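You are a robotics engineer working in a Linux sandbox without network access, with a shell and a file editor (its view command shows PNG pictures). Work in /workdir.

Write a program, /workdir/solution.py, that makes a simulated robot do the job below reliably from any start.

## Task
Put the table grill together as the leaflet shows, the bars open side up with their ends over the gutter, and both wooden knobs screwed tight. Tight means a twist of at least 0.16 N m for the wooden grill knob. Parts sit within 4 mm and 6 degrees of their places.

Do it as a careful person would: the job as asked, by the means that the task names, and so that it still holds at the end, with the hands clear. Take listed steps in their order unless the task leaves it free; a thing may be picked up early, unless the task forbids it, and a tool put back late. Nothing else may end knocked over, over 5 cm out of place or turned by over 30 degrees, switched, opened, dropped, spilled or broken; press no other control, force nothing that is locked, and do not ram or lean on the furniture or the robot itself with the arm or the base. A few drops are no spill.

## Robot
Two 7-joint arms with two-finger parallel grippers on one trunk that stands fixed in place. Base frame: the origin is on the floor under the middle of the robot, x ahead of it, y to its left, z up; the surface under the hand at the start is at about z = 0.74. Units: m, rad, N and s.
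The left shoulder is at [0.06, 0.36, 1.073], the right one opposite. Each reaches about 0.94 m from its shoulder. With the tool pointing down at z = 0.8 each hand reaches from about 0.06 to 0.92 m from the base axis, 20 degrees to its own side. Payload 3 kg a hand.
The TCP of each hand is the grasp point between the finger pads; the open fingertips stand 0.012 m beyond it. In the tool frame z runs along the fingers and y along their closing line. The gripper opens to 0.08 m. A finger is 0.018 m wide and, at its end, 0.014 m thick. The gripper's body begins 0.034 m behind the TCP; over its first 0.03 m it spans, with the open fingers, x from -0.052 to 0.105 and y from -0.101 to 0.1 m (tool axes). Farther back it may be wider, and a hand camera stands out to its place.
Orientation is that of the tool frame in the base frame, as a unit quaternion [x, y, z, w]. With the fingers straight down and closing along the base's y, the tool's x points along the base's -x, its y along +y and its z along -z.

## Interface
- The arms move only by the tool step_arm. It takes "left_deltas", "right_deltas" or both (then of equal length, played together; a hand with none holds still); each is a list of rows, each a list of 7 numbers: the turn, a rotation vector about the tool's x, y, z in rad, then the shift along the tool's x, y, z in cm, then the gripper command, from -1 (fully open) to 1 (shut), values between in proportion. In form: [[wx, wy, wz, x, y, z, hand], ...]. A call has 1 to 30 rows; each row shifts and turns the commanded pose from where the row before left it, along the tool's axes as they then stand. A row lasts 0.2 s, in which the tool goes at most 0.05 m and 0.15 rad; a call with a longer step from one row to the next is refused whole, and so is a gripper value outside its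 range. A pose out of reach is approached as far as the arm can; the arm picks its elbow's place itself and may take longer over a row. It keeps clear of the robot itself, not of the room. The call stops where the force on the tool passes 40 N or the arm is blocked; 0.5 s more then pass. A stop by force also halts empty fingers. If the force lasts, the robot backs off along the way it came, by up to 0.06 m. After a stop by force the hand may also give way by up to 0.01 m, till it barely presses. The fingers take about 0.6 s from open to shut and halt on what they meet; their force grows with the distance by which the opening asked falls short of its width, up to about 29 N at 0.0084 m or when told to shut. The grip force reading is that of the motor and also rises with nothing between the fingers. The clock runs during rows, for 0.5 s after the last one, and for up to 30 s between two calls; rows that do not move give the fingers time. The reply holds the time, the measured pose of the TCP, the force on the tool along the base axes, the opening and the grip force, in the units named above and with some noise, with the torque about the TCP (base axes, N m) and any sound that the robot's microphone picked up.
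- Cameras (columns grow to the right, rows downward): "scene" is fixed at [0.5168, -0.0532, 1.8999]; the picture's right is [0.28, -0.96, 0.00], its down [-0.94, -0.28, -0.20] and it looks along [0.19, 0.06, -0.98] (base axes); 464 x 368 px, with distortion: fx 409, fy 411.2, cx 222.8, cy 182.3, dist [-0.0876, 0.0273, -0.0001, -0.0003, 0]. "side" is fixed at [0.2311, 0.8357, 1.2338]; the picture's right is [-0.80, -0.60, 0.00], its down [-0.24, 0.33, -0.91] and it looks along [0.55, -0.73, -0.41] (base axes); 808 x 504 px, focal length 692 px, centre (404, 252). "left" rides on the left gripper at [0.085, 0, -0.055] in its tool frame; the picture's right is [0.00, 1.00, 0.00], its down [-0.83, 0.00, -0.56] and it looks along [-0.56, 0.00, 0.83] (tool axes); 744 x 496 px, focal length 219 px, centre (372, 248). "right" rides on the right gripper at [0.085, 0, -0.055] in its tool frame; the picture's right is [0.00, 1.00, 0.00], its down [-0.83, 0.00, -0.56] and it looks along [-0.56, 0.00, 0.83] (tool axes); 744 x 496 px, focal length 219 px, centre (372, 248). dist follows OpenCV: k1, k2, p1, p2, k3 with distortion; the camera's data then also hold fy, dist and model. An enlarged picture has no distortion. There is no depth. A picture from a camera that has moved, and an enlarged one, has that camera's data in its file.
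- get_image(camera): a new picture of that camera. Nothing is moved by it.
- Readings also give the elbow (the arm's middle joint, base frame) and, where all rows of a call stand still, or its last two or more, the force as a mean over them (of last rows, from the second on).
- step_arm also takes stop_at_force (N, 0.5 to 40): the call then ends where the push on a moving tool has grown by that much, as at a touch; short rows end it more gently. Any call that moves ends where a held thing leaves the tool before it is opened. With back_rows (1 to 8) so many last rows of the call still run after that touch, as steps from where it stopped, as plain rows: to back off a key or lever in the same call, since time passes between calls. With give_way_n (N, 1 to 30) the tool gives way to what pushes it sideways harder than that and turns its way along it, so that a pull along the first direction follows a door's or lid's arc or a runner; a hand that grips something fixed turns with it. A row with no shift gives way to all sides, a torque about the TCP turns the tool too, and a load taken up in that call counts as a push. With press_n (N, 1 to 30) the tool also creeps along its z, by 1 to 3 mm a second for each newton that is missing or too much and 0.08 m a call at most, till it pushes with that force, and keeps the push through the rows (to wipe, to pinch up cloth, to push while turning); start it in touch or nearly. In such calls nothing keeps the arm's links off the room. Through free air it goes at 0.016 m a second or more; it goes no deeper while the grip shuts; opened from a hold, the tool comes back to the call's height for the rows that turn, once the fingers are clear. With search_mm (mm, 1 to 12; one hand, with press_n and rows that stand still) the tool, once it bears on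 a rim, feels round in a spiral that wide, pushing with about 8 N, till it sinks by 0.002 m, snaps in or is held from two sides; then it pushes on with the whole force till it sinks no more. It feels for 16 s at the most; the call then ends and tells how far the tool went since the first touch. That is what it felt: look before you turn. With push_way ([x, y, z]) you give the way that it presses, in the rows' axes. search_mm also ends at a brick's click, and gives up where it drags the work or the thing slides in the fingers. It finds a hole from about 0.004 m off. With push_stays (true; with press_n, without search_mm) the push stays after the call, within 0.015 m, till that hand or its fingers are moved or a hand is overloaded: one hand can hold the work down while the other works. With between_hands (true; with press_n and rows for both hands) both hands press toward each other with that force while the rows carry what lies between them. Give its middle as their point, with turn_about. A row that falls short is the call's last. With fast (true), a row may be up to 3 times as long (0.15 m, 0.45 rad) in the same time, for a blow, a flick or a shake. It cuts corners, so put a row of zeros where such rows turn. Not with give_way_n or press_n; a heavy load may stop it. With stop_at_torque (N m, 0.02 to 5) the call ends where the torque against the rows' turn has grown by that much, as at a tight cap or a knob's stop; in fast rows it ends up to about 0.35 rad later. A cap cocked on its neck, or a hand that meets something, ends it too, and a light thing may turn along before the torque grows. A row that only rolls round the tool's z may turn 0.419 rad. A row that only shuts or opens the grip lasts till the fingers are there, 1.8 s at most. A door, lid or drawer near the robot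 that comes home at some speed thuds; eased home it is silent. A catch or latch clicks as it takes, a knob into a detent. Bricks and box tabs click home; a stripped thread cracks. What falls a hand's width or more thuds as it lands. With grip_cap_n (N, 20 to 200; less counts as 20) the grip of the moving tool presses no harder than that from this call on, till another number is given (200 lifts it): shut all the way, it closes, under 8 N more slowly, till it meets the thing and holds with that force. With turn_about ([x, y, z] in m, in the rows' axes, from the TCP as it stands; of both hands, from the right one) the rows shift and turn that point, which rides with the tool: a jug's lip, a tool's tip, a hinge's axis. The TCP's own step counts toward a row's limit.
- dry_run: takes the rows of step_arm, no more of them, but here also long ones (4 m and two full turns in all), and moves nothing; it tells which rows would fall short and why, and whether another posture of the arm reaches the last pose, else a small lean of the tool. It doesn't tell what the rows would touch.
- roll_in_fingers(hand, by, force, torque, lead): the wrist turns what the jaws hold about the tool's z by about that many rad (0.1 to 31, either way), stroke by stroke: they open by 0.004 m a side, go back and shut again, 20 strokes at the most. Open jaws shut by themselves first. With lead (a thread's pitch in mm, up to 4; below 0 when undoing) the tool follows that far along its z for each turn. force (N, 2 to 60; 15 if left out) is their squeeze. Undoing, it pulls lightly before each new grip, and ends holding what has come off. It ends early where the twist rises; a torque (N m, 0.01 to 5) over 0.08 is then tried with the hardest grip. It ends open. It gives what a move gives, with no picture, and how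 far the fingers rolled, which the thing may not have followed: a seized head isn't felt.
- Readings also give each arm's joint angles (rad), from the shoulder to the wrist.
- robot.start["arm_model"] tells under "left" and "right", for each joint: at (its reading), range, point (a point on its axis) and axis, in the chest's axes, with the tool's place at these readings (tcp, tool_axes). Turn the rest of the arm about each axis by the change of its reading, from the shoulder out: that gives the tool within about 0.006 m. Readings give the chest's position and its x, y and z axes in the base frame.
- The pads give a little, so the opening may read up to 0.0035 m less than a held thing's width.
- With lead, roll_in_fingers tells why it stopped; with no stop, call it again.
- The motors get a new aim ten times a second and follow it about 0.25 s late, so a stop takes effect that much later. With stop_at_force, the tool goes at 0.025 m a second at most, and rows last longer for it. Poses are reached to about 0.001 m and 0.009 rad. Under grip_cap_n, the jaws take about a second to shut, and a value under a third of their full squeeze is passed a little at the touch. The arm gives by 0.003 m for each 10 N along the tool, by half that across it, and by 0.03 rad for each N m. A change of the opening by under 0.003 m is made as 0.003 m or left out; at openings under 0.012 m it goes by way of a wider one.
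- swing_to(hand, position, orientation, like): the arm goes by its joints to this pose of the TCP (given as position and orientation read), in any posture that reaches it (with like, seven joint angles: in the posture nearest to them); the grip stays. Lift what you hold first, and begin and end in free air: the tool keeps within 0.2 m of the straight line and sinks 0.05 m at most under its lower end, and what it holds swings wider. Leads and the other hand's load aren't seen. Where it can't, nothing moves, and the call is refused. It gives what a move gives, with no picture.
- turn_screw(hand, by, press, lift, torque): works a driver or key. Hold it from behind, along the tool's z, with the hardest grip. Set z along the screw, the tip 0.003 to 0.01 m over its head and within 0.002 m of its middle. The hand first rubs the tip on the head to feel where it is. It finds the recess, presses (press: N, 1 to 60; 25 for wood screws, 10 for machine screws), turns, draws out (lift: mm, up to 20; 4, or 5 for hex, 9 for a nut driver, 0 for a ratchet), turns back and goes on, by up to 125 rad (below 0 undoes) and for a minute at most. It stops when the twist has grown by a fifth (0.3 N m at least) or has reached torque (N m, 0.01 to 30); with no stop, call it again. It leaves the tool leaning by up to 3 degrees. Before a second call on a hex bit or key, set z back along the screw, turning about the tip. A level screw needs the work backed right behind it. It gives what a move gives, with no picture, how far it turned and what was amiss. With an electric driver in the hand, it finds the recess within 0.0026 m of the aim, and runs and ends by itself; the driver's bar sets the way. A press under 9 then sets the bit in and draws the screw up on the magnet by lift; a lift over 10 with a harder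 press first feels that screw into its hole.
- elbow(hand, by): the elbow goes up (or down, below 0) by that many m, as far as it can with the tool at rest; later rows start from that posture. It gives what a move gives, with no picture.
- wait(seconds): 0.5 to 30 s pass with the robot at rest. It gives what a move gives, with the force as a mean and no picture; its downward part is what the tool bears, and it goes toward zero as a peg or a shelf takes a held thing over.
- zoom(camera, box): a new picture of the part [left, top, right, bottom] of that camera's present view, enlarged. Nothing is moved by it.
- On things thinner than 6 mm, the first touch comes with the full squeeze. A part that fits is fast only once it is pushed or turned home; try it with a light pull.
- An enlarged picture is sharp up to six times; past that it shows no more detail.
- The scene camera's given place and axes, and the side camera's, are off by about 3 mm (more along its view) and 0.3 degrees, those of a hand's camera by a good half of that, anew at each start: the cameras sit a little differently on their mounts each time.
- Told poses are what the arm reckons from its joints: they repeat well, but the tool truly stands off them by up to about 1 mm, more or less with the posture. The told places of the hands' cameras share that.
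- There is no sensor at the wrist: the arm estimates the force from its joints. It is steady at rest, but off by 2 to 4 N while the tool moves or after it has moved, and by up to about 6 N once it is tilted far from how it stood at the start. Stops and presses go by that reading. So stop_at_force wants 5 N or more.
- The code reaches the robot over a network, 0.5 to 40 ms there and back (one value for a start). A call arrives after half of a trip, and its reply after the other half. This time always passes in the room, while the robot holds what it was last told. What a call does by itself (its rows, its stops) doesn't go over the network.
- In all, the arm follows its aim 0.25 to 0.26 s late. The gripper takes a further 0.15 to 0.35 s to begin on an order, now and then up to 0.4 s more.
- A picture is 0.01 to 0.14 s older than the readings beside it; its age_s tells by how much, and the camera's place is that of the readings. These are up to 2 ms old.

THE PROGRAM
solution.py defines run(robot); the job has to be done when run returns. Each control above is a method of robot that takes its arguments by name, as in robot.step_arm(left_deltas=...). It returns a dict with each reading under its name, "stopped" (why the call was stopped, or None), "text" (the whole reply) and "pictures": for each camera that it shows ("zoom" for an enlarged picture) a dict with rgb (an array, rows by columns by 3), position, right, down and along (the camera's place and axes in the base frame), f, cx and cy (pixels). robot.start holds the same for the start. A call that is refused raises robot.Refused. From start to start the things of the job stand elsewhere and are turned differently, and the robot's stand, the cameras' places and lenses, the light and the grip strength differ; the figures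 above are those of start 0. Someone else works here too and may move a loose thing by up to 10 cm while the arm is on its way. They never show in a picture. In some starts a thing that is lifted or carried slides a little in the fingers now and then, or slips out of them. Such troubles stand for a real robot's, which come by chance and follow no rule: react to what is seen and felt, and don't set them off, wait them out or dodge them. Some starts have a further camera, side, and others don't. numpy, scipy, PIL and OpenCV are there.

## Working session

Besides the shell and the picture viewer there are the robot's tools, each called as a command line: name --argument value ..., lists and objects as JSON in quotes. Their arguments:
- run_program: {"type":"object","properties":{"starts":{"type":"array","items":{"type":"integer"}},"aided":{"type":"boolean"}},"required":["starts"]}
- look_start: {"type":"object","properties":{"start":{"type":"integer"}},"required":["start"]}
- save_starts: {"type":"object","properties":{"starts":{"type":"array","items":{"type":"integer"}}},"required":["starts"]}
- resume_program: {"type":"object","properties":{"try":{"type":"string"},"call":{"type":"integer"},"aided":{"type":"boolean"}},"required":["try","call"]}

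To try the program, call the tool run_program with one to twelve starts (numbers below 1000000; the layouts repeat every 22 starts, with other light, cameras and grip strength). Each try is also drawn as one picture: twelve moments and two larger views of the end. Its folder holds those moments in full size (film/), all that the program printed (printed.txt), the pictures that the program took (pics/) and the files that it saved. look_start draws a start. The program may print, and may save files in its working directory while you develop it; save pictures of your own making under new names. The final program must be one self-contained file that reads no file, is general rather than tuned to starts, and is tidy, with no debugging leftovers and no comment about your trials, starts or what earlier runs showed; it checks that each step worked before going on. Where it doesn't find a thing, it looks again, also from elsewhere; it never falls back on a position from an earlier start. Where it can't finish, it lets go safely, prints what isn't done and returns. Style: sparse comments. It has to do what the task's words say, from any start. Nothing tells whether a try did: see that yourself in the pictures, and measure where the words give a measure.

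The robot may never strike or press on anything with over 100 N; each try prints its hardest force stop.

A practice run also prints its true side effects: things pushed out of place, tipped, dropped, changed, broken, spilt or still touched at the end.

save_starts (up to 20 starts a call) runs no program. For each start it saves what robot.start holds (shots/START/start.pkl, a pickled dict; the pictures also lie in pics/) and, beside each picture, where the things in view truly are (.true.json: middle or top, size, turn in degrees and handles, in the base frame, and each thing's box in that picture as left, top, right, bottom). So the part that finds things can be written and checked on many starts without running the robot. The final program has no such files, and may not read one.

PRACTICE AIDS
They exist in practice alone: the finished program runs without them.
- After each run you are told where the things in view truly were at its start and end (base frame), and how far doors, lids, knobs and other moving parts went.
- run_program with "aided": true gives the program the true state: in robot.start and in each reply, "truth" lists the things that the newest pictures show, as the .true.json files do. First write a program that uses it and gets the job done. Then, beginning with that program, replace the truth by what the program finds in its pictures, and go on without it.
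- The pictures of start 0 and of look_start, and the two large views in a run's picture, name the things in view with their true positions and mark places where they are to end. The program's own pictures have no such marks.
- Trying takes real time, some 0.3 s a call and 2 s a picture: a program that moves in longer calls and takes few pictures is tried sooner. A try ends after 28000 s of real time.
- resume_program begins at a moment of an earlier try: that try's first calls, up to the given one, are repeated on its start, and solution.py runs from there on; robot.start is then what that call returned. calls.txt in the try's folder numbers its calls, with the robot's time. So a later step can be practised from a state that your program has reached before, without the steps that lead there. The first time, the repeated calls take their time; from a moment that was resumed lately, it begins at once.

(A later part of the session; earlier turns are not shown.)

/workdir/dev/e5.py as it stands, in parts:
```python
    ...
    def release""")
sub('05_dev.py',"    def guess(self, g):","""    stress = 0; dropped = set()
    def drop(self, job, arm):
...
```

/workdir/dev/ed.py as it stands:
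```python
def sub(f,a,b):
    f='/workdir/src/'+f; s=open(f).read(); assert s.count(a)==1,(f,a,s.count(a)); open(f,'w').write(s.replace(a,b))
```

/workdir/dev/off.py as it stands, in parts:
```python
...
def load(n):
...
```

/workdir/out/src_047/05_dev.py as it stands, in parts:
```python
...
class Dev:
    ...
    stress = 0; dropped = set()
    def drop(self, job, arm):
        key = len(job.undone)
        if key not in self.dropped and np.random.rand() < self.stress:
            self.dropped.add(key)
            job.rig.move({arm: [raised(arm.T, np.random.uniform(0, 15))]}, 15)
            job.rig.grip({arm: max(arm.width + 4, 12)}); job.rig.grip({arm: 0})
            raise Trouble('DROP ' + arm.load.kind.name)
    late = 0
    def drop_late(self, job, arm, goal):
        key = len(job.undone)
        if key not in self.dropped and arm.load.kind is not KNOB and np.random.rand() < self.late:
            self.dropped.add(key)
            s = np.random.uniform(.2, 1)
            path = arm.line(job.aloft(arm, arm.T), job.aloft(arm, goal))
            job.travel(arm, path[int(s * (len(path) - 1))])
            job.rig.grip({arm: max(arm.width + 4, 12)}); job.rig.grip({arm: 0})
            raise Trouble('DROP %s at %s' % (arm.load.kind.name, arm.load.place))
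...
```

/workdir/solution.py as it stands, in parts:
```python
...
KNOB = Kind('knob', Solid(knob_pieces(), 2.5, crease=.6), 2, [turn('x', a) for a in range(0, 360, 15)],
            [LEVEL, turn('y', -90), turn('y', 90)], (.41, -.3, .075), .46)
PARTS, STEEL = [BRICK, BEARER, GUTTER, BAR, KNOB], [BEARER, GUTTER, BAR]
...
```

```bash
cd /workdir/dev; cat t_plan2.py; cat tail_resume.py tail_stop.py; cat ../src/30_robot.py
```

```text
from pk import *
class R:
    def __init__(s,n): s.start=pickle.load(open(f'../shots/{n}/start.pkl','rb'))
DEV.log=lambda *a: a[0]=='shove' and print('   ',*map(DEV.fmt,a))
L=json.load(open('first.json'))
for n in sys.argv[1:]:
    if n not in L: print(n,'none'); continue
    V,T,O=lp(L[n][0]); sc=V[0]; job=Job(R(n)); job.body=b=T[0]; job.parts=T[1:]; T0=time.time(); out=[]; job.room=room=Room(sc,job.things)
    for k,step in enumerate(STEPS):
        if k==0:
            T=station(job.rig.arms,b,room,job.loose)
            if T is not b.T: out.append('(%d,%d %s)'%(*T[:2,3],'ok' if wall_grips(job.rig.arms,body_way(b,T,room,job.loose),job.parts,lambda T:0) else 'NOGRIP')); job.shift_body(T)
        out.append('|')
        for slot in sorted(step, key=lambda slot: apply(job.body.T, slot.T[:3, 3])[1]):
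            loose=[p for p in job.loose if p.kind is slot.kind]; route=Route(job,slot)
            if not loose: out.append('MISSING'); continue
            cost,take=route.best_take(loose)
            out.append('%s%.0f%s'%(take[0].name[0],cost,'*'*bool(route.onward(take[0],take[3],2)[1])) if take else 'NONE')
            if cost>AWKWARD: route.best_shove(loose,cost)
            th=take[1] if take else loose[0]; th.T=b.T@slot.T; job.filled[slot]=th
    print(n,*out,room.front,'%.0fs'%(time.time()-T0),flush=True)


_run = run
def run(robot):
    global Job
    start = dict(robot.start)
    if 'left' not in start['pictures']:
        start.update(robot.wait(seconds=.5))
        start['pictures'] = {}
        for cam in ('left', 'right', 'scene'):
            reply = robot.get_image(camera=cam); start['pictures'][cam] = reply['pictures'][cam]
        DEV.truth = reply['truth']
    class Shim:
        def __getattr__(self, name): return start if name == 'start' else getattr(robot, name)
    job = Job(Shim())
    job.rig.grip({arm: 80 if arm.width > 20 or arm.width < 1 else 12 for arm in job.rig.arms})
    job.rig.play({arm: arm.through([raised(arm.T, 70)]) for arm in job.rig.arms if arm.T[2, 3] < 900} or {job.rig.left: [job.rig.left.T]})
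    for arm in job.rig.arms:
        arm.opening = 80; job.park(arm); job.rig.calibrate(arm)
    DEV.truth = robot.get_image(camera='scene')['truth']
    true = DEV.true_things()
    job.body = [t for t in true if t.kind is BODY][0]
    for step in STEPS:
        for slot in step:
            for t in true:
                if t.kind is slot.kind and norm(t.place - (job.body.T @ slot.T)[:3, 3]) < 6:
                    t.T = job.body.T @ slot.T; job.filled[slot] = t; job.parts.append(t)
    if any(s.kind is BAR for s in job.filled):
        for slot in STEPS[0] + STEPS[1] + STEPS[2]:
            if slot not in job.filled:
                t = Thing(slot.kind, job.body.T @ slot.T); job.filled[slot] = t; job.parts.append(t)
    job.ground = ConvexHull(np.array([[530, -520], [920, -520], [920, 560], [530, 560]])).equations
    def once(views):
        job.body.match = 0; del job.fit_body
    job.fit_body = once
    DEV.log('resumed', len(job.filled))
    Job = lambda robot: job
    _run(robot)


class Done(BaseException): pass
_fill = Job.fill
def _stop(self, slot):
    if DEV.calls > LIMIT: raise Done()
    _fill(self, slot)
Job.fill = _stop
_run2 = run
def run(robot):
    try: _run2(robot)
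    except Done: pass


# ---------------------------------------------------------------- arms and cameras

class Trouble(Exception):
    """A step went wrong, so that the things have to be looked at anew."""


def tool_down(place, yaw=0, pitch=0):
    """At yaw 0 the hand's camera is toward the robot; pitch swings the fingertips away from it."""
    return shift(*place) @ turn('z', yaw) @ turn('y', 180 - pitch)


def rigid(place, axes):
    return pose(1000 * np.array(place), Rotation.from_matrix(axes).as_matrix())


def eased(count):
    return (1 - np.cos(np.arange(1, count + 1) * np.pi / count)) / 2


class Camera:
    def __init__(self, name, picture):
        self.name, self.lens = name, picture
        self.size = np.array(picture['rgb'].shape[1::-1])
        self.told = self.told_pose(picture)
        self.fix, self.white = np.eye(4), np.zeros(2, np.float32)

    @staticmethod
    def told_pose(picture):
        return rigid(picture['position'], np.c_[picture['right'], picture['down'], picture['along']])

    def pixels(self, T, points):
        lens, local = self.lens, apply(inv(T), points)
        local[:, 2] = np.maximum(local[:, 2], .2 * norm(local, axis=1))
        matrix = np.array([[lens['f'], 0, lens['cx']], [0, lens.get('fy', lens['f']), lens['cy']], [0, 0, 1]])
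        distortion = np.array(lens.get('dist', np.zeros(5)), float)
        return cv2.projectPoints(local, np.zeros(3), np.zeros(3), matrix, distortion)[0][:, 0]


class Arm:
    UPPER, FORE, WRIST_OFFSET, TOOL = 326.6, 392.8, 88, 207

    def __init__(self, name, start):
        model = start['arm_model'][name]
        chest = rigid(start['chest position'], np.transpose(start['chest axes']))
        self.name, self.side = name, 1 if name == 'left' else -1
        self.shoulder = apply(chest, 1000 * np.array(model['point'][1]))
        self.rolls = np.sort(self.side * np.degrees(model['range'][6]))
        self.camera = Camera(name, start['pictures'][name])
        self.opening, self.parked, self.load, self.in_hand, self.grasp = 80, False, None, None, None
        self.read(start)
        self.mount = inv(self.T) @ self.camera.told

    def read(self, reply):
        def reading(key):
            return np.array(reply[f'{self.name}_{key}'])
        self.width, self.squeeze = 1000 * reading('grip_width'), reading('finger_force')
        self.elbow = 1000 * reading('elbow')
        self.force = reading('contact_force')  # DEV
        self.joints = np.degrees(reading('joint angles'))  # DEV
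        self.roll = self.side * np.degrees(reading('joint angles')[6])
        self.stand(pose(1000 * reading('position'), Rotation.from_quat(reading('orientation')).as_matrix()))

    def stand(self, T):
        self.T = T
        if self.load:
            self.load.T = T @ self.in_hand

    @property
    def true_grasp(self):
        return Grasp(inv(self.in_hand), self.grasp.width, 0, self.grasp.gaps)

    def holds(self, grasp):
        width, leeway = grasp.becomes.width, grasp.becomes.leeway
        return self.opening == 0 and max(.6, width - 4 - leeway) < self.width < width + 2.5 + leeway

    def take(self, thing, grasp):
        """The jaws centre and square what they shut on; for the rest it stays as it was seen."""
        slack = step_between(inv(grasp.T), inv(self.T) @ thing.T) * (1, 0, 1, 0, 1, 0)
        self.load, self.in_hand, self.grasp = thing, nudged(inv(grasp.becomes.T), slack), grasp.becomes

    def overhead(self, T):
        """A pose over that one from which the arm can swing freely."""
        out = (T[:3, 3] - self.shoulder) * (1, 1, 0)
        place = self.shoulder + unit(out) * min(norm(out), 720)
        return pose((*place[:2], max(T[2, 3], SWING_HEIGHT)), T[:3, :3])

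    def posture(self, T):
        """With the elbow up: the reach to spare, the forearm's twist and the tool's roll."""
        z = T[:3, 2]
        forearm = unit((T[:3, 3] - self.shoulder) * (1, 1, 0))
        for _ in range(4):
            out = unit(forearm - (forearm @ z) * z)
            arm = T[:3, 3] - self.TOOL * z - self.WRIST_OFFSET * out - self.shoulder
            length, level = norm(arm), unit(arm * (1, 1, 0))
            corner = np.arccos(min(1, (self.FORE ** 2 + length ** 2 - self.UPPER ** 2) / (2 * self.FORE * length)))
            dip = corner + .21 - np.arcsin(arm[2] / length)
            forearm = level * np.cos(dip) - UP * np.sin(dip)
        under = -level * np.sin(dip) - UP * np.cos(dip)
        twist = np.degrees(np.arctan2(z @ np.cross(forearm, under), z @ under))
        roll = np.degrees(np.arctan2(-out @ T[:3, 1], -out @ T[:3, 0]))
        return self.UPPER + self.FORE - length, twist, self.rolls.mean() + wrap(roll - self.rolls.mean())

    def strain(self, T):
        """How awkward that pose is; infinite where the arm cannot take it."""
        spare, twist, roll = self.posture(T)
        room = min(roll - self.rolls[0], self.rolls[1] - roll)
        if spare < 6 or abs(twist) > 125 or room < 8:
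            return np.inf
        return max(0, 25 - spare) / 10 + max(0, abs(twist) - 70) / 30 + max(0, 30 - room) / 15 + abs(roll) / 120

    def line(self, start, goal, speed=45):
        """Poses, one for each row, that turn the way round on which the wrist keeps off its stop."""
        quaternion = Rotation.from_matrix(goal[:3, :3] @ start[:3, :3].T).as_quat()
        swing = heading(goal[:3, 3] - self.shoulder) - heading(start[:3, 3] - self.shoulder)
        roll = self.posture(start)[2]
        natural = swing + self.posture(goal)[2] - (self.roll + wrap(roll - self.roll) if start is self.T else roll)
        yaw = wrap(2 * np.degrees(np.arctan2(quaternion[2], quaternion[3])))
        if abs(yaw) > 30:
            yaw = natural + wrap(yaw - natural)
        step = step_between(start, pose(goal[:3, 3], (turn('z', -yaw) @ goal)[:3, :3]))
        rows = max(norm(step[:3]) / speed, (norm(step[3:]) + np.radians(abs(yaw))) / .145)
        path = []
        for s in eased(int(np.ceil(1.58 * rows)) or 1):
            T = nudged(start, s * step)
            path.append(pose(T[:3, 3], (turn('z', s * yaw) @ T)[:3, :3]))
        return path

    def through(self, goals, speed=45):
        return [T for start, goal in zip([self.T] + goals, goals) for T in self.line(start, goal, speed)]

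    def rows(self, path):
        rows = []
        for A, B in zip([self.T] + path, path):
            step = inv(A) @ B
            turned = Rotation.from_matrix(step[:3, :3]).as_rotvec()
            rows.append(np.r_[turned, step[:3, 3] / 10, 1 - self.opening / 40].tolist())
        return rows

    def solids(self, camera):
        opening = 2 * round(self.width / 2)
        if camera is self.camera:
            return [(hand_solid(opening, False), self.T)]
        along = unit(apply(self.T, np.array([0, 0, -self.TOOL])) - self.elbow)
        across = unit(np.cross(UP, along))
        return [(hand_solid(opening), self.T), (FOREARM, pose(self.elbow, np.c_[across, np.cross(along, across), along]))]


class Rig:
    def __init__(self, robot):
        self.robot = robot
        self.arms = self.left, self.right = Arm('left', robot.start), Arm('right', robot.start)
        self.scene = Camera('scene', robot.start['pictures']['scene'])

    def other(self, arm):
        return self.right if arm is self.left else self.left

    def call(self, control, **arguments):
        try:
            reply = getattr(self.robot, control)(**arguments)
        except self.robot.Refused as refusal:
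            raise Trouble(f'{control} was refused: {refusal}')
        if 'left_position' in reply:
            for arm in self.arms:
                arm.read(reply)
        DEV.called(self, control, arguments, reply)  # DEV
        return reply

    def play(self, paths, **options):
        """Takes the hands along their paths together; tells why they were stopped, if they were."""
        count = max(map(len, paths.values()))
        paths = {arm: path + path[-1:] * (count - len(path)) for arm, path in paths.items()}
        for row in range(0, count, 30):
            rows = {f'{arm.name}_deltas': arm.rows(path[row:row + 30]) for arm, path in paths.items()}
            reply = self.call('step_arm', **rows, **options)
            if reply['stopped']:
                return reply['stopped']

    def shortfall(self, arm, goals):
        """Why the hand cannot go straight through those poses; empty if it can."""
        path = arm.through(goals)
        rows = arm.rows(path[::-(len(path) // 30 + 1)][::-1])
        reply = self.call('dry_run', **{f'{arm.name}_deltas': rows})
        if 'fall short' in reply['text']: DEV.log('   dry', reply['text'][-400:], arm.joints)  # DEV
        return reply['text'].partition('fall short')[2]

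    def swing(self, arm, T):
        """Goes by the joints, which puts the elbow up and unwinds the wrist; tells whether it found a way."""
        _, twist, roll = arm.posture(T)
        like = (-arm.side * heading(T[:3, 3] - arm.shoulder), 10, 0, 110, -arm.side * twist, 60, arm.side * roll)
        try:
            reply = self.call('swing_to', hand=arm.name, position=(T[:3, 3] / 1000).tolist(), like=np.radians(like).tolist(),
                              orientation=Rotation.from_matrix(T[:3, :3]).as_quat().tolist())
        except Trouble:
            DEV.log('   swing refused', __import__('sys').exc_info()[1], T[:3].T.ravel())  # DEV
            return False
        DEV.log('   swung', arm.name, gap(arm.T, T), arm.joints)  # DEV
        if reply['stopped']:
            raise Trouble(reply['stopped'])
        return True

    def move(self, ways, speed=45, within=6):
        """Takes each hand through its poses in free air, and corrects it till it is that near the last."""
        paths = {arm: arm.through(goals, speed) + goals[-1:] for arm, goals in ways.items()}
        for _ in range(3):
            stopped = self.play(paths)
            if stopped:
                raise Trouble(stopped)
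            misses = {arm: np.hypot(*np.multiply(gap(arm.T, goals[-1]), (1, 1.5))) for arm, goals in ways.items()}
            paths = {arm: arm.through(ways[arm][-1:]) + ways[arm][-1:] for arm in ways if misses[arm] > within}
            if not paths or max(misses.values()) > 30:
                break
        for arm in paths: misses[arm] > 6 and DEV.log('   missed', arm.name, step_between(ways[arm][-1], arm.T) * (1, 1, 1, 57, 57, 57), ways[arm][-1][:3].T.ravel(), arm.posture(ways[arm][-1]), arm.force, arm.joints, arm.elbow, self.call('dry_run', **{arm.name + '_deltas': arm.rows(ways[arm][-1:])})['text'][-300:])  # DEV
        if max(misses.values()) > 6:
            raise Trouble('a hand did not get to its place')

    def feel(self, arm, goal, force=6, speed=1.5):
        """A slow straight move that ends at a touch; tells how far it fell short."""
        step = step_between(arm.T, goal)
        count = int(max(norm(step[:3]) / speed, norm(step[3:]) / .02)) + 1
        self.play({arm: [nudged(arm.T, step * (k + 1) / count) for k in range(count)]}, stop_at_force=force)
        return (goal[:3, 3] - arm.T[:3, 3]) @ unit(step[:3])

    def grip(self, openings):
        for arm, opening in openings.items():
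            arm.opening = opening
        self.play({arm: [arm.T] for arm in openings})

    def zoom(self, camera, low, high):
        size = np.clip((high - low) / camera.size, 1 / 6, .999).max() * camera.size
        low = np.clip((low + high - size) / 2, 0, camera.size - size)
        picture = self.call('zoom', camera=camera.name, box=[*map(int, low), *map(int, low + size)])['pictures']['zoom']
        told = camera.told_pose(picture)
        for arm in self.arms:
            if arm.camera is camera:
                arm.stand(told @ inv(arm.mount))
        doubt = spread(.7, .08) if camera is self.scene else spread(.4, .1)
        return View(picture['rgb'], told @ camera.fix, picture['f'], np.array([picture['cx'], picture['cy']]) - .5,
                    doubt, camera, [solid for arm in self.arms for solid in arm.solids(camera)])

    def look(self, arm, points, border=10):
        """An enlarged view of those points from that hand, or from the scene camera if there is none."""
        camera = arm.camera if arm else self.scene
        pixels = camera.pixels((arm.T @ arm.mount if arm else camera.told) @ camera.fix, points)
        pixels = np.clip(pixels, 0, camera.size)
        return self.zoom(camera, pixels.min(0) - border, pixels.max(0) + border)

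    def mosaic(self, low, high, focal=1150):
        """The scene camera's view of that part of the table, put together from enlargements."""
        camera = self.scene
        pixels = camera.pixels(camera.told, grid(low, high, 20, TABLE + 20))
        pixels = pixels[((pixels > 0) & (pixels < camera.size)).all(1)]
        size = np.floor(camera.size * min(1, camera.lens['f'] / focal))
        counts = np.ceil((np.ptp(pixels, axis=0) - 6) / (size - 6)).astype(int)
        corners = pixels.min(0) + np.array(list(np.ndindex(*counts))) * (size - 6)
        return stitch([self.zoom(camera, corner, corner + size) for corner in corners
                       if ((pixels > corner + 3) & (pixels < corner + size - 3)).all(1).sum() > 8])

    def calibrate(self, arm):
        """Finds how the camera truly sits on the hand, from its view of the open fingers."""
        pads = Thing(FingerPads(), arm.T)
        view = self.look(arm, apply(arm.T, pads.solid.points), 18)
        view.T, view.hands, pads.T = arm.mount, [], np.eye(4)
        grope(pads, [view], spread(2, 0))
        view.T, view.doubt, pads.T = inv(pads.T) @ view.T, spread(2, .17), np.eye(4)
        fit({pads: spread(0, 0)}, [view])
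        if pads.match > .4:
            arm.camera.fix = inv(arm.mount) @ view.T
        DEV.log('pads', arm.name, pads.match, arm.camera.fix[:3, 3])  # DEV
```

```bash
cd /workdir/dev; python3 - <<'E'
from ed import sub
sub('05_dev.py',"    late = 0\n","    late = 0; late_kinds = None; late_from = .2\n")
sub('05_dev.py',"arm.load.kind is not KNOB and np.random.rand() < self.late:","arm.load.kind in (self.late_kinds or PARTS[:4]) and np.random.rand() < self.late:")
sub('05_dev.py',"np.random.uniform(.2, 1)","np.random.uniform(self.late_from, 1)")
E
python3 build.py; echo "DEV.late, DEV.late_kinds, DEV.late_from = .45, [BAR], .45" >> ../solution.py
```

```text
(no output)
```

run_program --starts '[176,177,178,179,180,181]' --aided true

```text
start 176: the program ran to its end; ended at 1971 s after 957 calls; force stops 0; side effects: none; picture: runs/049_start176/film.png
truly, at the start (base frame, m): table grill body middle [0.674, 0.047, 0.781], turned -96.0 degrees; grill bar middle [0.816, 0.495, 0.766], turned -90.0 degrees; grill bar middle [0.815, 0.457, 0.766], turned -90.0 degrees; grill bar middle [0.815, 0.419, 0.766], turned -90.0 degrees; grill bar middle [0.815, 0.381, 0.766], turned -90.0 degrees; grill bar middle [0.815, 0.343, 0.766], turned -90.0 degrees; grill bar middle [0.815, 0.305, 0.766], turned -90.0 degrees; notched bearer middle [0.751, -0.209, 0.766], turned 0.0 degrees; notched bearer middle [0.751, -0.246, 0.766], turned 0.0 degrees; grease gutter middle [0.751, -0.294, 0.762], turned 0.0 degrees; fire brick middle [0.678, -0.348, 0.763], turned -90.0 degrees; fire brick middle [0.678, -0.412, 0.763], turned -90.0 degrees; fire brick middle [0.822, -0.349, 0.763], turned -90.0 degrees; fire brick middle [0.822, -0.413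, 0.763], turned -90.0 degrees; wooden grill knob middle [0.637, 0.431, 0.767], turned 129.0 degrees; wooden grill knob middle [0.637, 0.344, 0.767], turned -73.0 degrees
truly, at the end (base frame, m): table grill body middle [0.623, 0.031, 0.781], turned -90.0 degrees; grill bar middle [0.633, 0.094, 0.828], turned -89.0 degrees; grill bar middle [0.633, 0.136, 0.828], turned -90.0 degrees; grill bar middle [0.637, 0.052, 0.828], turned 90.0 degrees; grill bar middle [0.634, 0.01, 0.828], turned 90.0 degrees; grill bar middle [0.635, -0.032, 0.828], turned 90.0 degrees; grill bar middle [0.633, -0.074, 0.828], turned -90.0 degrees; notched bearer middle [0.568, 0.03, 0.811], turned 90.0 degrees; notched bearer middle [0.712, 0.031, 0.817], turned 90.0 degrees; grease gutter middle [0.538, 0.031, 0.797], turned 90.0 degrees; fire brick middle [0.64, -0.064, 0.772], turned -90.0 degrees; fire brick middle [0.64, -0.002, 0.772], turned -90.0 degrees; fire brick middle [0.64, 0.127, 0.772], turned -90.0 degrees; fire brick middle [0.64, 0.062, 0.772], turned -90.0 degrees; wooden grill knob middle [0.641, -0.142, 0.828], turned 173.0 degrees; wooden grill knob middle [0.64, 0.204, 0.828], turned 77.0 degrees
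Setback: the brick is not where it was
Setback: DROP bar at [679.9  20.3 859.2]
Setback: DROP bar at [698.8 121.1 864.3]
Setback: DROP bar at [636.4  54.5 865.4]
Setback: DROP bar at [651.8 127.4 866. ]
Setback: DROP bar at [693.2 239.3 864.5]

start 177: the program ran to its end; ended at 2816 s after 1297 calls; force stops 0; side effects: none; picture: runs/049_start177/film.png
truly, at the start (base frame, m): table grill body middle [0.746, 0.074, 0.781], turned -159.0 degrees; grill bar middle [0.852, 0.492, 0.766], turned -89.0 degrees; grill bar middle [0.853, 0.454, 0.766], turned -89.0 degrees; grill bar middle [0.854, 0.416, 0.766], turned -89.0 degrees; grill bar middle [0.855, 0.378, 0.766], turned -89.0 degrees; grill bar middle [0.856, 0.34, 0.766], turned -89.0 degrees; grill bar middle [0.856, 0.302, 0.766], turned -89.0 degrees; notched bearer middle [0.8, -0.205, 0.766], turned 0.0 degrees; notched bearer middle [0.8, -0.242, 0.766], turned 0.0 degrees; grease gutter middle [0.8, -0.29, 0.762], turned 0.0 degrees; fire brick middle [0.728, -0.344, 0.763], turned -90.0 degrees; fire brick middle [0.728, -0.408, 0.763], turned -90.0 degrees; fire brick middle [0.872, -0.344, 0.763], turned -90.0 degrees; fire brick middle [0.872, -0.408, 0.763], turned -90.0 degrees; wooden grill knob middle [0.66, 0.456, 0.767], turned 132.0 degrees; wooden grill knob middle [0.702, 0.344, 0.777], turned -179.0 degrees
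truly, at the end (base frame, m): table grill body middle [0.648, 0.021, 0.781], turned -88.0 degrees; grill bar middle [0.658, 0.084, 0.828], turned -88.0 degrees; grill bar middle [0.66, 0.042, 0.828], turned 92.0 degrees; grill bar middle [0.661, 0.0, 0.828], turned -88.0 degrees; grill bar middle [0.662, -0.042, 0.828], turned 92.0 degrees; grill bar middle [0.655, 0.126, 0.828], turned -88.0 degrees; grill bar middle [0.663, -0.084, 0.828], turned -88.0 degrees; notched bearer middle [0.737, 0.024, 0.817], turned 92.0 degrees; notched bearer middle [0.594, 0.019, 0.811], turned 92.0 degrees; grease gutter middle [0.563, 0.018, 0.797], turned 92.0 degrees; fire brick middle [0.669, -0.073, 0.772], turned -88.0 degrees; fire brick middle [0.667, -0.009, 0.772], turned -88.0 degrees; fire brick middle [0.662, 0.115, 0.772], turned -88.0 degrees; fire brick middle [0.664, 0.054, 0.772], turned -88.0 degrees; wooden grill knob middle [0.66, 0.195, 0.828], turned 79.0 degrees; wooden grill knob middle [0.672, -0.151, 0.828], turned 138.0 degrees
Setback: stopped in row 4 (left hand): the held thing left the tool; the commanded pose is now the measured one
Setback: DROP bar at [758.8 121.9 864.2]
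Setback: DROP bar at [670.7  12.7 865.4]
Setback: DROP bar at [691.  144.8 866.5]
Setback: the fingers did not get round the bar
Setback: no bar can be taken
Setback: no bar can be taken
Setback: DROP bar at [665.9 128.5 866.2]

start 178: the program ran to its end; ended at 1568 s after 765 calls; force stops 0; side effects: none; picture: runs/049_start178/film.png
truly, at the start (base frame, m): table grill body middle [0.675, 0.076, 0.781], turned -90.0 degrees; grill bar middle [0.813, 0.535, 0.766], turned -89.0 degrees; grill bar middle [0.581, 0.536, 0.748], turned -178.0 degrees; grill bar middle [0.814, 0.459, 0.766], turned -89.0 degrees; grill bar middle [0.814, 0.421, 0.766], turned -89.0 degrees; grill bar middle [0.815, 0.383, 0.766], turned -89.0 degrees; grill bar middle [0.816, 0.345, 0.766], turned -89.0 degrees; notched bearer middle [0.75, -0.155, 0.766], turned 0.0 degrees; notched bearer middle [0.75, -0.192, 0.766], turned 0.0 degrees; grease gutter middle [0.75, -0.24, 0.762], turned 0.0 degrees; fire brick middle [0.678, -0.294, 0.763], turned -90.0 degrees; fire brick middle [0.678, -0.358, 0.763], turned -90.0 degrees; fire brick middle [0.822, -0.294, 0.763], turned -90.0 degrees; fire brick middle [0.822, -0.358, 0.763], turned -90.0 degrees; wooden grill knob middle [0.651, 0.52, 0.767], turned -25.0 degrees; wooden grill knob middle [0.648, 0.333, 0.767], turned 150.0 degrees
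truly, at the end (base frame, m): table grill body middle [0.614, 0.069, 0.781], turned -90.0 degrees; grill bar middle [0.625, 0.09, 0.827], turned -90.0 degrees; grill bar middle [0.626, 0.173, 0.827], turned 91.0 degrees; grill bar middle [0.624, 0.006, 0.827], turned -90.0 degrees; grill bar middle [0.624, 0.047, 0.827], turned -90.0 degrees; grill bar middle [0.624, 0.132, 0.827], turned -90.0 degrees; grill bar middle [0.623, -0.037, 0.827], turned -89.0 degrees; notched bearer middle [0.531, 0.069, 0.811], turned 90.0 degrees; notched bearer middle [0.703, 0.069, 0.817], turned 90.0 degrees; grease gutter middle [0.528, 0.069, 0.797], turned 90.0 degrees; fire brick middle [0.63, -0.024, 0.772], turned -90.0 degrees; fire brick middle [0.631, 0.037, 0.772], turned -90.0 degrees; fire brick middle [0.631, 0.165, 0.772], turned -90.0 degrees; fire brick middle [0.631, 0.102, 0.772], turned -91.0 degrees; wooden grill knob middle [0.632, 0.242, 0.828], turned 130.0 degrees; wooden grill knob middle [0.631, -0.104, 0.828], turned -135.0 degrees
Setback: DROP bar at [673.   60.  859.7]
Setback: DROP bar at [708.4 219.9 865. ]
Setback: no bar is in sight

start 179: the program ran to its end; ended at 1738 s after 877 calls; force stops 0; side effects: none; picture: runs/049_start179/film.png
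truly, at the start (base frame, m): table grill body middle [0.719, -0.137, 0.781], turned -3.0 degrees; grill bar middle [0.805, 0.389, 0.766], turned -86.0 degrees; grill bar middle [0.808, 0.351, 0.766], turned -86.0 degrees; grill bar middle [0.811, 0.313, 0.766], turned -86.0 degrees; grill bar middle [0.814, 0.275, 0.766], turned -86.0 degrees; grill bar middle [0.817, 0.237, 0.766], turned -86.0 degrees; grill bar middle [0.819, 0.199, 0.766], turned -86.0 degrees; notched bearer middle [0.75, -0.305, 0.766], turned 0.0 degrees; notched bearer middle [0.75, -0.342, 0.766], turned 0.0 degrees; grease gutter middle [0.75, -0.39, 0.762], turned 0.0 degrees; fire brick middle [0.678, -0.444, 0.763], turned -90.0 degrees; fire brick middle [0.678, -0.508, 0.763], turned -90.0 degrees; fire brick middle [0.822, -0.444, 0.763], turned -90.0 degrees; fire brick middle [0.822, -0.508, 0.763], turned -90.0 degrees; wooden grill knob middle [0.623, 0.32, 0.767], turned 49.0 degrees; wooden grill knob middle [0.625, 0.24, 0.767], turned -61.0 degrees
truly, at the end (base frame, m): table grill body middle [0.605, -0.103, 0.781], turned -90.0 degrees; grill bar middle [0.615, 0.001, 0.828], turned -91.0 degrees; grill bar middle [0.616, -0.041, 0.828], turned -90.0 degrees; grill bar middle [0.618, -0.083, 0.828], turned 90.0 degrees; grill bar middle [0.616, -0.125, 0.828], turned 90.0 degrees; grill bar middle [0.617, -0.167, 0.828], turned -90.0 degrees; grill bar middle [0.614, -0.209, 0.828], turned -90.0 degrees; notched bearer middle [0.694, -0.105, 0.817], turned 90.0 degrees; notched bearer middle [0.55, -0.103, 0.811], turned 90.0 degrees; grease gutter middle [0.52, -0.102, 0.797], turned 90.0 degrees; fire brick middle [0.62, -0.196, 0.772], turned -90.0 degrees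; fire brick middle [0.622, -0.136, 0.772], turned -90.0 degrees; fire brick middle [0.623, -0.007, 0.772], turned -90.0 degrees; fire brick middle [0.621, -0.071, 0.772], turned -91.0 degrees; wooden grill knob middle [0.623, 0.07, 0.828], turned 61.0 degrees; wooden grill knob middle [0.621, -0.276, 0.828], turned -76.0 degrees
Setback: DROP bar at [696.  -39.8 858.9]
Setback: stopped in row 5 (right hand): the held thing left the tool; the commanded pose is now the measured one
Setback: DROP bar at [659.1 -70.1 865.3]
Setback: DROP bar at [725.8 211.6 864.5]

start 180: the program ran to its end; ended at 1222 s after 772 calls; force stops 0; side effects: none; picture: runs/049_start180/film.png
truly, at the start (base frame, m): table grill body middle [0.703, -0.124, 0.781], turned -90.0 degrees; grill bar middle [0.585, 0.327, 0.748], turned 170.0 degrees; grill bar middle [0.799, 0.294, 0.766], turned -89.0 degrees; grill bar middle [0.799, 0.256, 0.766], turned -89.0 degrees; grill bar middle [0.8, 0.218, 0.766], turned -89.0 degrees; grill bar middle [0.8, 0.18, 0.766], turned -89.0 degrees; grill bar middle [0.801, 0.142, 0.766], turned -89.0 degrees; notched bearer middle [0.75, -0.355, 0.766], turned 0.0 degrees; notched bearer middle [0.75, -0.392, 0.766], turned 0.0 degrees; grease gutter middle [0.75, -0.44, 0.762], turned 0.0 degrees; fire brick middle [0.678, -0.494, 0.763], turned -90.0 degrees; fire brick middle [0.678, -0.558, 0.763], turned -90.0 degrees; fire brick middle [0.822, -0.494, 0.763], turned -90.0 degrees; fire brick middle [0.822, -0.558, 0.763], turned -90.0 degrees; wooden grill knob middle [0.828, 0.345, 0.767], turned 79.0 degrees; wooden grill knob middle [0.659, 0.196, 0.767], turned -90.0 degrees
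truly, at the end (base frame, m): table grill body middle [0.614, -0.071, 0.781], turned -90.0 degrees; grill bar middle [0.585, 0.327, 0.748], turned 170.0 degrees; grill bar middle [0.726, 0.142, 0.766], turned -98.0 degrees; grill bar middle [0.626, -0.093, 0.828], turned -90.0 degrees; grill bar middle [0.636, -0.032, 0.838], turned -90.0 degrees; grill bar middle [0.625, -0.135, 0.828], turned 90.0 degrees; grill bar middle [0.624, -0.176, 0.828], turned -90.0 degrees; notched bearer middle [0.559, -0.071, 0.811], turned 90.0 degrees; notched bearer middle [0.703, -0.072, 0.817], turned 90.0 degrees; grease gutter middle [0.529, -0.071, 0.797], turned 90.0 degrees; fire brick middle [0.631, -0.165, 0.772], turned -90.0 degrees; fire brick middle [0.631, 0.024, 0.772], turned -90.0 degrees; fire brick middle [0.631, -0.04, 0.772], turned -90.0 degrees; fire brick middle [0.632, -0.104, 0.772], turned -90.0 degrees; wooden grill knob middle [0.816, 0.349, 0.766], turned 170.0 degrees; wooden grill knob middle [0.643, 0.202, 0.767], turned 170.0 degrees
Setback: stopped in row 5 (right hand): the held thing left the tool; the commanded pose is now the measured one
Setback: the brick is not where it was
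Setback: stopped in row 5 (right hand): the held thing left the tool; the commanded pose is now the measured one
Setback: DROP bar at [721.1 121.7 865. ]
Setback: DROP bar at [637.4 -32.6 865.8]
Setback: no bar can be taken
Setback: no bar can be taken
Setback: no bar can be taken
Setback: no bar can be taken
Setback: no bar can be taken
Setback: no bar can be taken
Setback: no bar can be taken
Setback: no bar can be taken
Not done: 3 x bar, 2 x knob

start 181: the program ran to its end; ended at 2610 s after 970 calls; force stops 0; side effects: none; picture: runs/049_start181/film.png
truly, at the start (base frame, m): table grill body middle [0.701, -0.061, 0.781], turned -82.0 degrees; grill bar middle [0.795, 0.38, 0.766], turned -90.0 degrees; grill bar middle [0.795, 0.342, 0.766], turned -90.0 degrees; grill bar middle [0.795, 0.304, 0.766], turned -90.0 degrees; grill bar middle [0.795, 0.266, 0.766], turned -90.0 degrees; grill bar middle [0.795, 0.228, 0.766], turned -90.0 degrees; grill bar middle [0.795, 0.19, 0.766], turned -90.0 degrees; notched bearer middle [0.75, -0.305, 0.766], turned 0.0 degrees; notched bearer middle [0.75, -0.342, 0.766], turned 0.0 degrees; grease gutter middle [0.75, -0.39, 0.762], turned 0.0 degrees; fire brick middle [0.678, -0.444, 0.763], turned -90.0 degrees; fire brick middle [0.678, -0.508, 0.763], turned -90.0 degrees; fire brick middle [0.822, -0.444, 0.763], turned -90.0 degrees; fire brick middle [0.822, -0.508, 0.763], turned -90.0 degrees; wooden grill knob middle [0.566, 0.329, 0.756], turned 3.0 degrees; wooden grill knob middle [0.647, 0.203, 0.767], turned -40.0 degrees
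truly, at the end (base frame, m): table grill body middle [0.624, -0.052, 0.781], turned -90.0 degrees; grill bar middle [0.636, -0.031, 0.828], turned -90.0 degrees; grill bar middle [0.668, 0.053, 0.829], turned -90.0 degrees; grill bar middle [0.635, -0.073, 0.828], turned 90.0 degrees; grill bar middle [0.636, -0.115, 0.828], turned 90.0 degrees; grill bar middle [0.634, -0.157, 0.828], turned -90.0 degrees; grill bar middle [0.636, 0.011, 0.828], turned -90.0 degrees; notched bearer middle [0.57, -0.052, 0.811], turned 90.0 degrees; notched bearer middle [0.713, -0.052, 0.817], turned 90.0 degrees; grease gutter middle [0.539, -0.052, 0.797], turned 90.0 degrees; fire brick middle [0.642, -0.148, 0.772], turned -90.0 degrees; fire brick middle [0.641, -0.084, 0.772], turned -90.0 degrees; fire brick middle [0.641, 0.044, 0.772], turned -90.0 degrees; fire brick middle [0.641, -0.02, 0.772], turned -89.0 degrees; wooden grill knob middle [0.566, 0.329, 0.756], turned 3.0 degrees; wooden grill knob middle [0.654, 0.211, 0.767], turned 50.0 degrees
Setback: DROP bar at [714.9  17.1 858.1]
Setback: DROP bar at [705.8 157.4 877. ]
Setback: DROP bar at [667.1  72.1 866.2]
Setback: no bar is in sight
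Setback: no bar is in sight
Setback: no bar can be taken
Setback: no bar is in sight
Setback: no bar is in sight
Setback: the bar is not where it was
Setback: no bar is in sight
Setback: no bar can be taken
Not done: 1 x bar, 2 x knob
```

```bash
cd /workdir/runs; grep -n "fill\|TROUBLE\|left bearer\|left gutter\|held bearer\|lowered\|before" 049_start178/log.txt | sed -n 20,60p | cut -c1-220; grep -n "review bearer" 049_start178/log.txt | cut -c1-220
```

```text
105:[233 318s]   held bearer [704.6  69.  850.3] yaw 90.2 pitch 0.1 roll -1.6 m 0.61 err[0.6 1.  0.3] 0 slid [-0.1 -0.9  0.3  1.3  0.  -0.1]
106:[236 326s]   lowered (0 0) 0.07 [-0.2 -0.2  0.1] [ 1.   0.  -1.7]
108:[239 326s]   held bearer [703.9  69.7 817.7] yaw 90.1 pitch -0.0 roll -0.1 m 0.66 err[-0.1  0.7  0.7] 0 slid [-0.1  0.  -0.1 -0.2  0.   0. ]
109:[239 326s]   before -1.14
111:[244 329s]   left bearer [703.3  69.8 817.7] yaw 90.1 pitch 0.0 roll -0.2 m 0.65 err[-0.7  0.8  0.7] 0 miss (0.76 0.17) [ 0.1 -0.7  0.1]
112:[244 329s] == fill gutter [   0.  -103.5   57. ]
120:[261 356s]   lowered (0 0) 0.27 [ 0.2 -0.4  0.3] [ 0.3  0.  -0.8]
123:[264 356s]   before -1.23
125:[269 360s]   left gutter [528.8  69.6 797.5] yaw 90.4 pitch 0.0 roll -0.1 m 0.52 err[-0.2  0.6  0.5] 0 miss (0.49 0.33) [0.4 0.2 0.1]
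126:[269 360s] == fill bar [105.   -6.4  87.4]
134:[287 388s] !!!!!!!! TROUBLE DROP bar at [673.   60.  859.7]
153:[330 414s] == fill bar [105.   -6.4  87.4]
162:[350 573s]   lowered (0 0) 0.12 [-0.5 -0.7  0.1] [0.4 0.6 2.3]
165:[353 573s]   before -0.24
168:[358 577s] == fill bar [63.  -6.4 87.4]
176:[374 606s]   lowered (0 0) -0.14 [-0.3 -0.  -0.1] [0.4 1.2 0.5]
179:[377 606s]   before -0.61
182:[382 610s] == fill bar [21.  -6.4 87.4]
190:[402 642s]   lowered (0 0) 0.29 [-0.4 -0.1  0.3] [1.1 2.6 2.2]
193:[405 642s]   before -0.83
196:[410 646s] == fill bar [-21.   -6.4  87.4]
202:[423 665s] !!!!!!!! TROUBLE DROP bar at [708.4 219.9 865. ]
225:[482 690s] == fill bar [-21.   -6.4  87.4]
235:[501 895s]   lowered (0 0) 0.65 [0.2 0.1 0.6] [1.4 0.4 3.1]
238:[504 895s]   before -0.81
241:[509 899s] == fill bar [-63.   -6.4  87.4]
249:[525 922s]   lowered (0 0) 0.12 [-0.2  0.3  0.1] [3.4 1.7 2.8]
252:[528 922s]   before -0.22
255:[533 926s] == fill bar [-105.    -6.4   87.4]
256:[533 926s] !!!!!!!! TROUBLE no bar is in sight
269:[565 951s] == fill bar [-105.    -6.4   87.4]
278:[584 997s]   lowered (0 0) -0.03 [ 1.1 -0.3 -0. ] [0.2 2.  2. ]
281:[587 997s]   before -0.23
296:[621 1023s] == fill knob [173.   0.  88.]
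311:[658 1100s]   lowered (0 0) 7.86 [-0.3 -0.1  7.9] [ 1.  -0.1  1.4]
314:[661 1100s]   before 0
329:[683 1294s] == fill knob [-173.    0.   88.]
340:[707 1341s]   lowered (0 0) 8.19 [0.3 0.3 8.2] [1.3 4.9 2.2]
343:[710 1341s]   before 0
143:[320 414s]   review bearer [560.1  70.4 811.4] yaw 90.2 pitch 0.0 roll -0.2 m 0.72 err[0.1 0.4 0.4] 0 (0.14 0.26) 0.72
144:[320 414s]   review bearer [704.   70.  817.6] yaw 90.0 pitch 0.0 roll -0.6 m 0.59 err[0.  1.  0.6] 0 (0.42 0.47) 0.59
```

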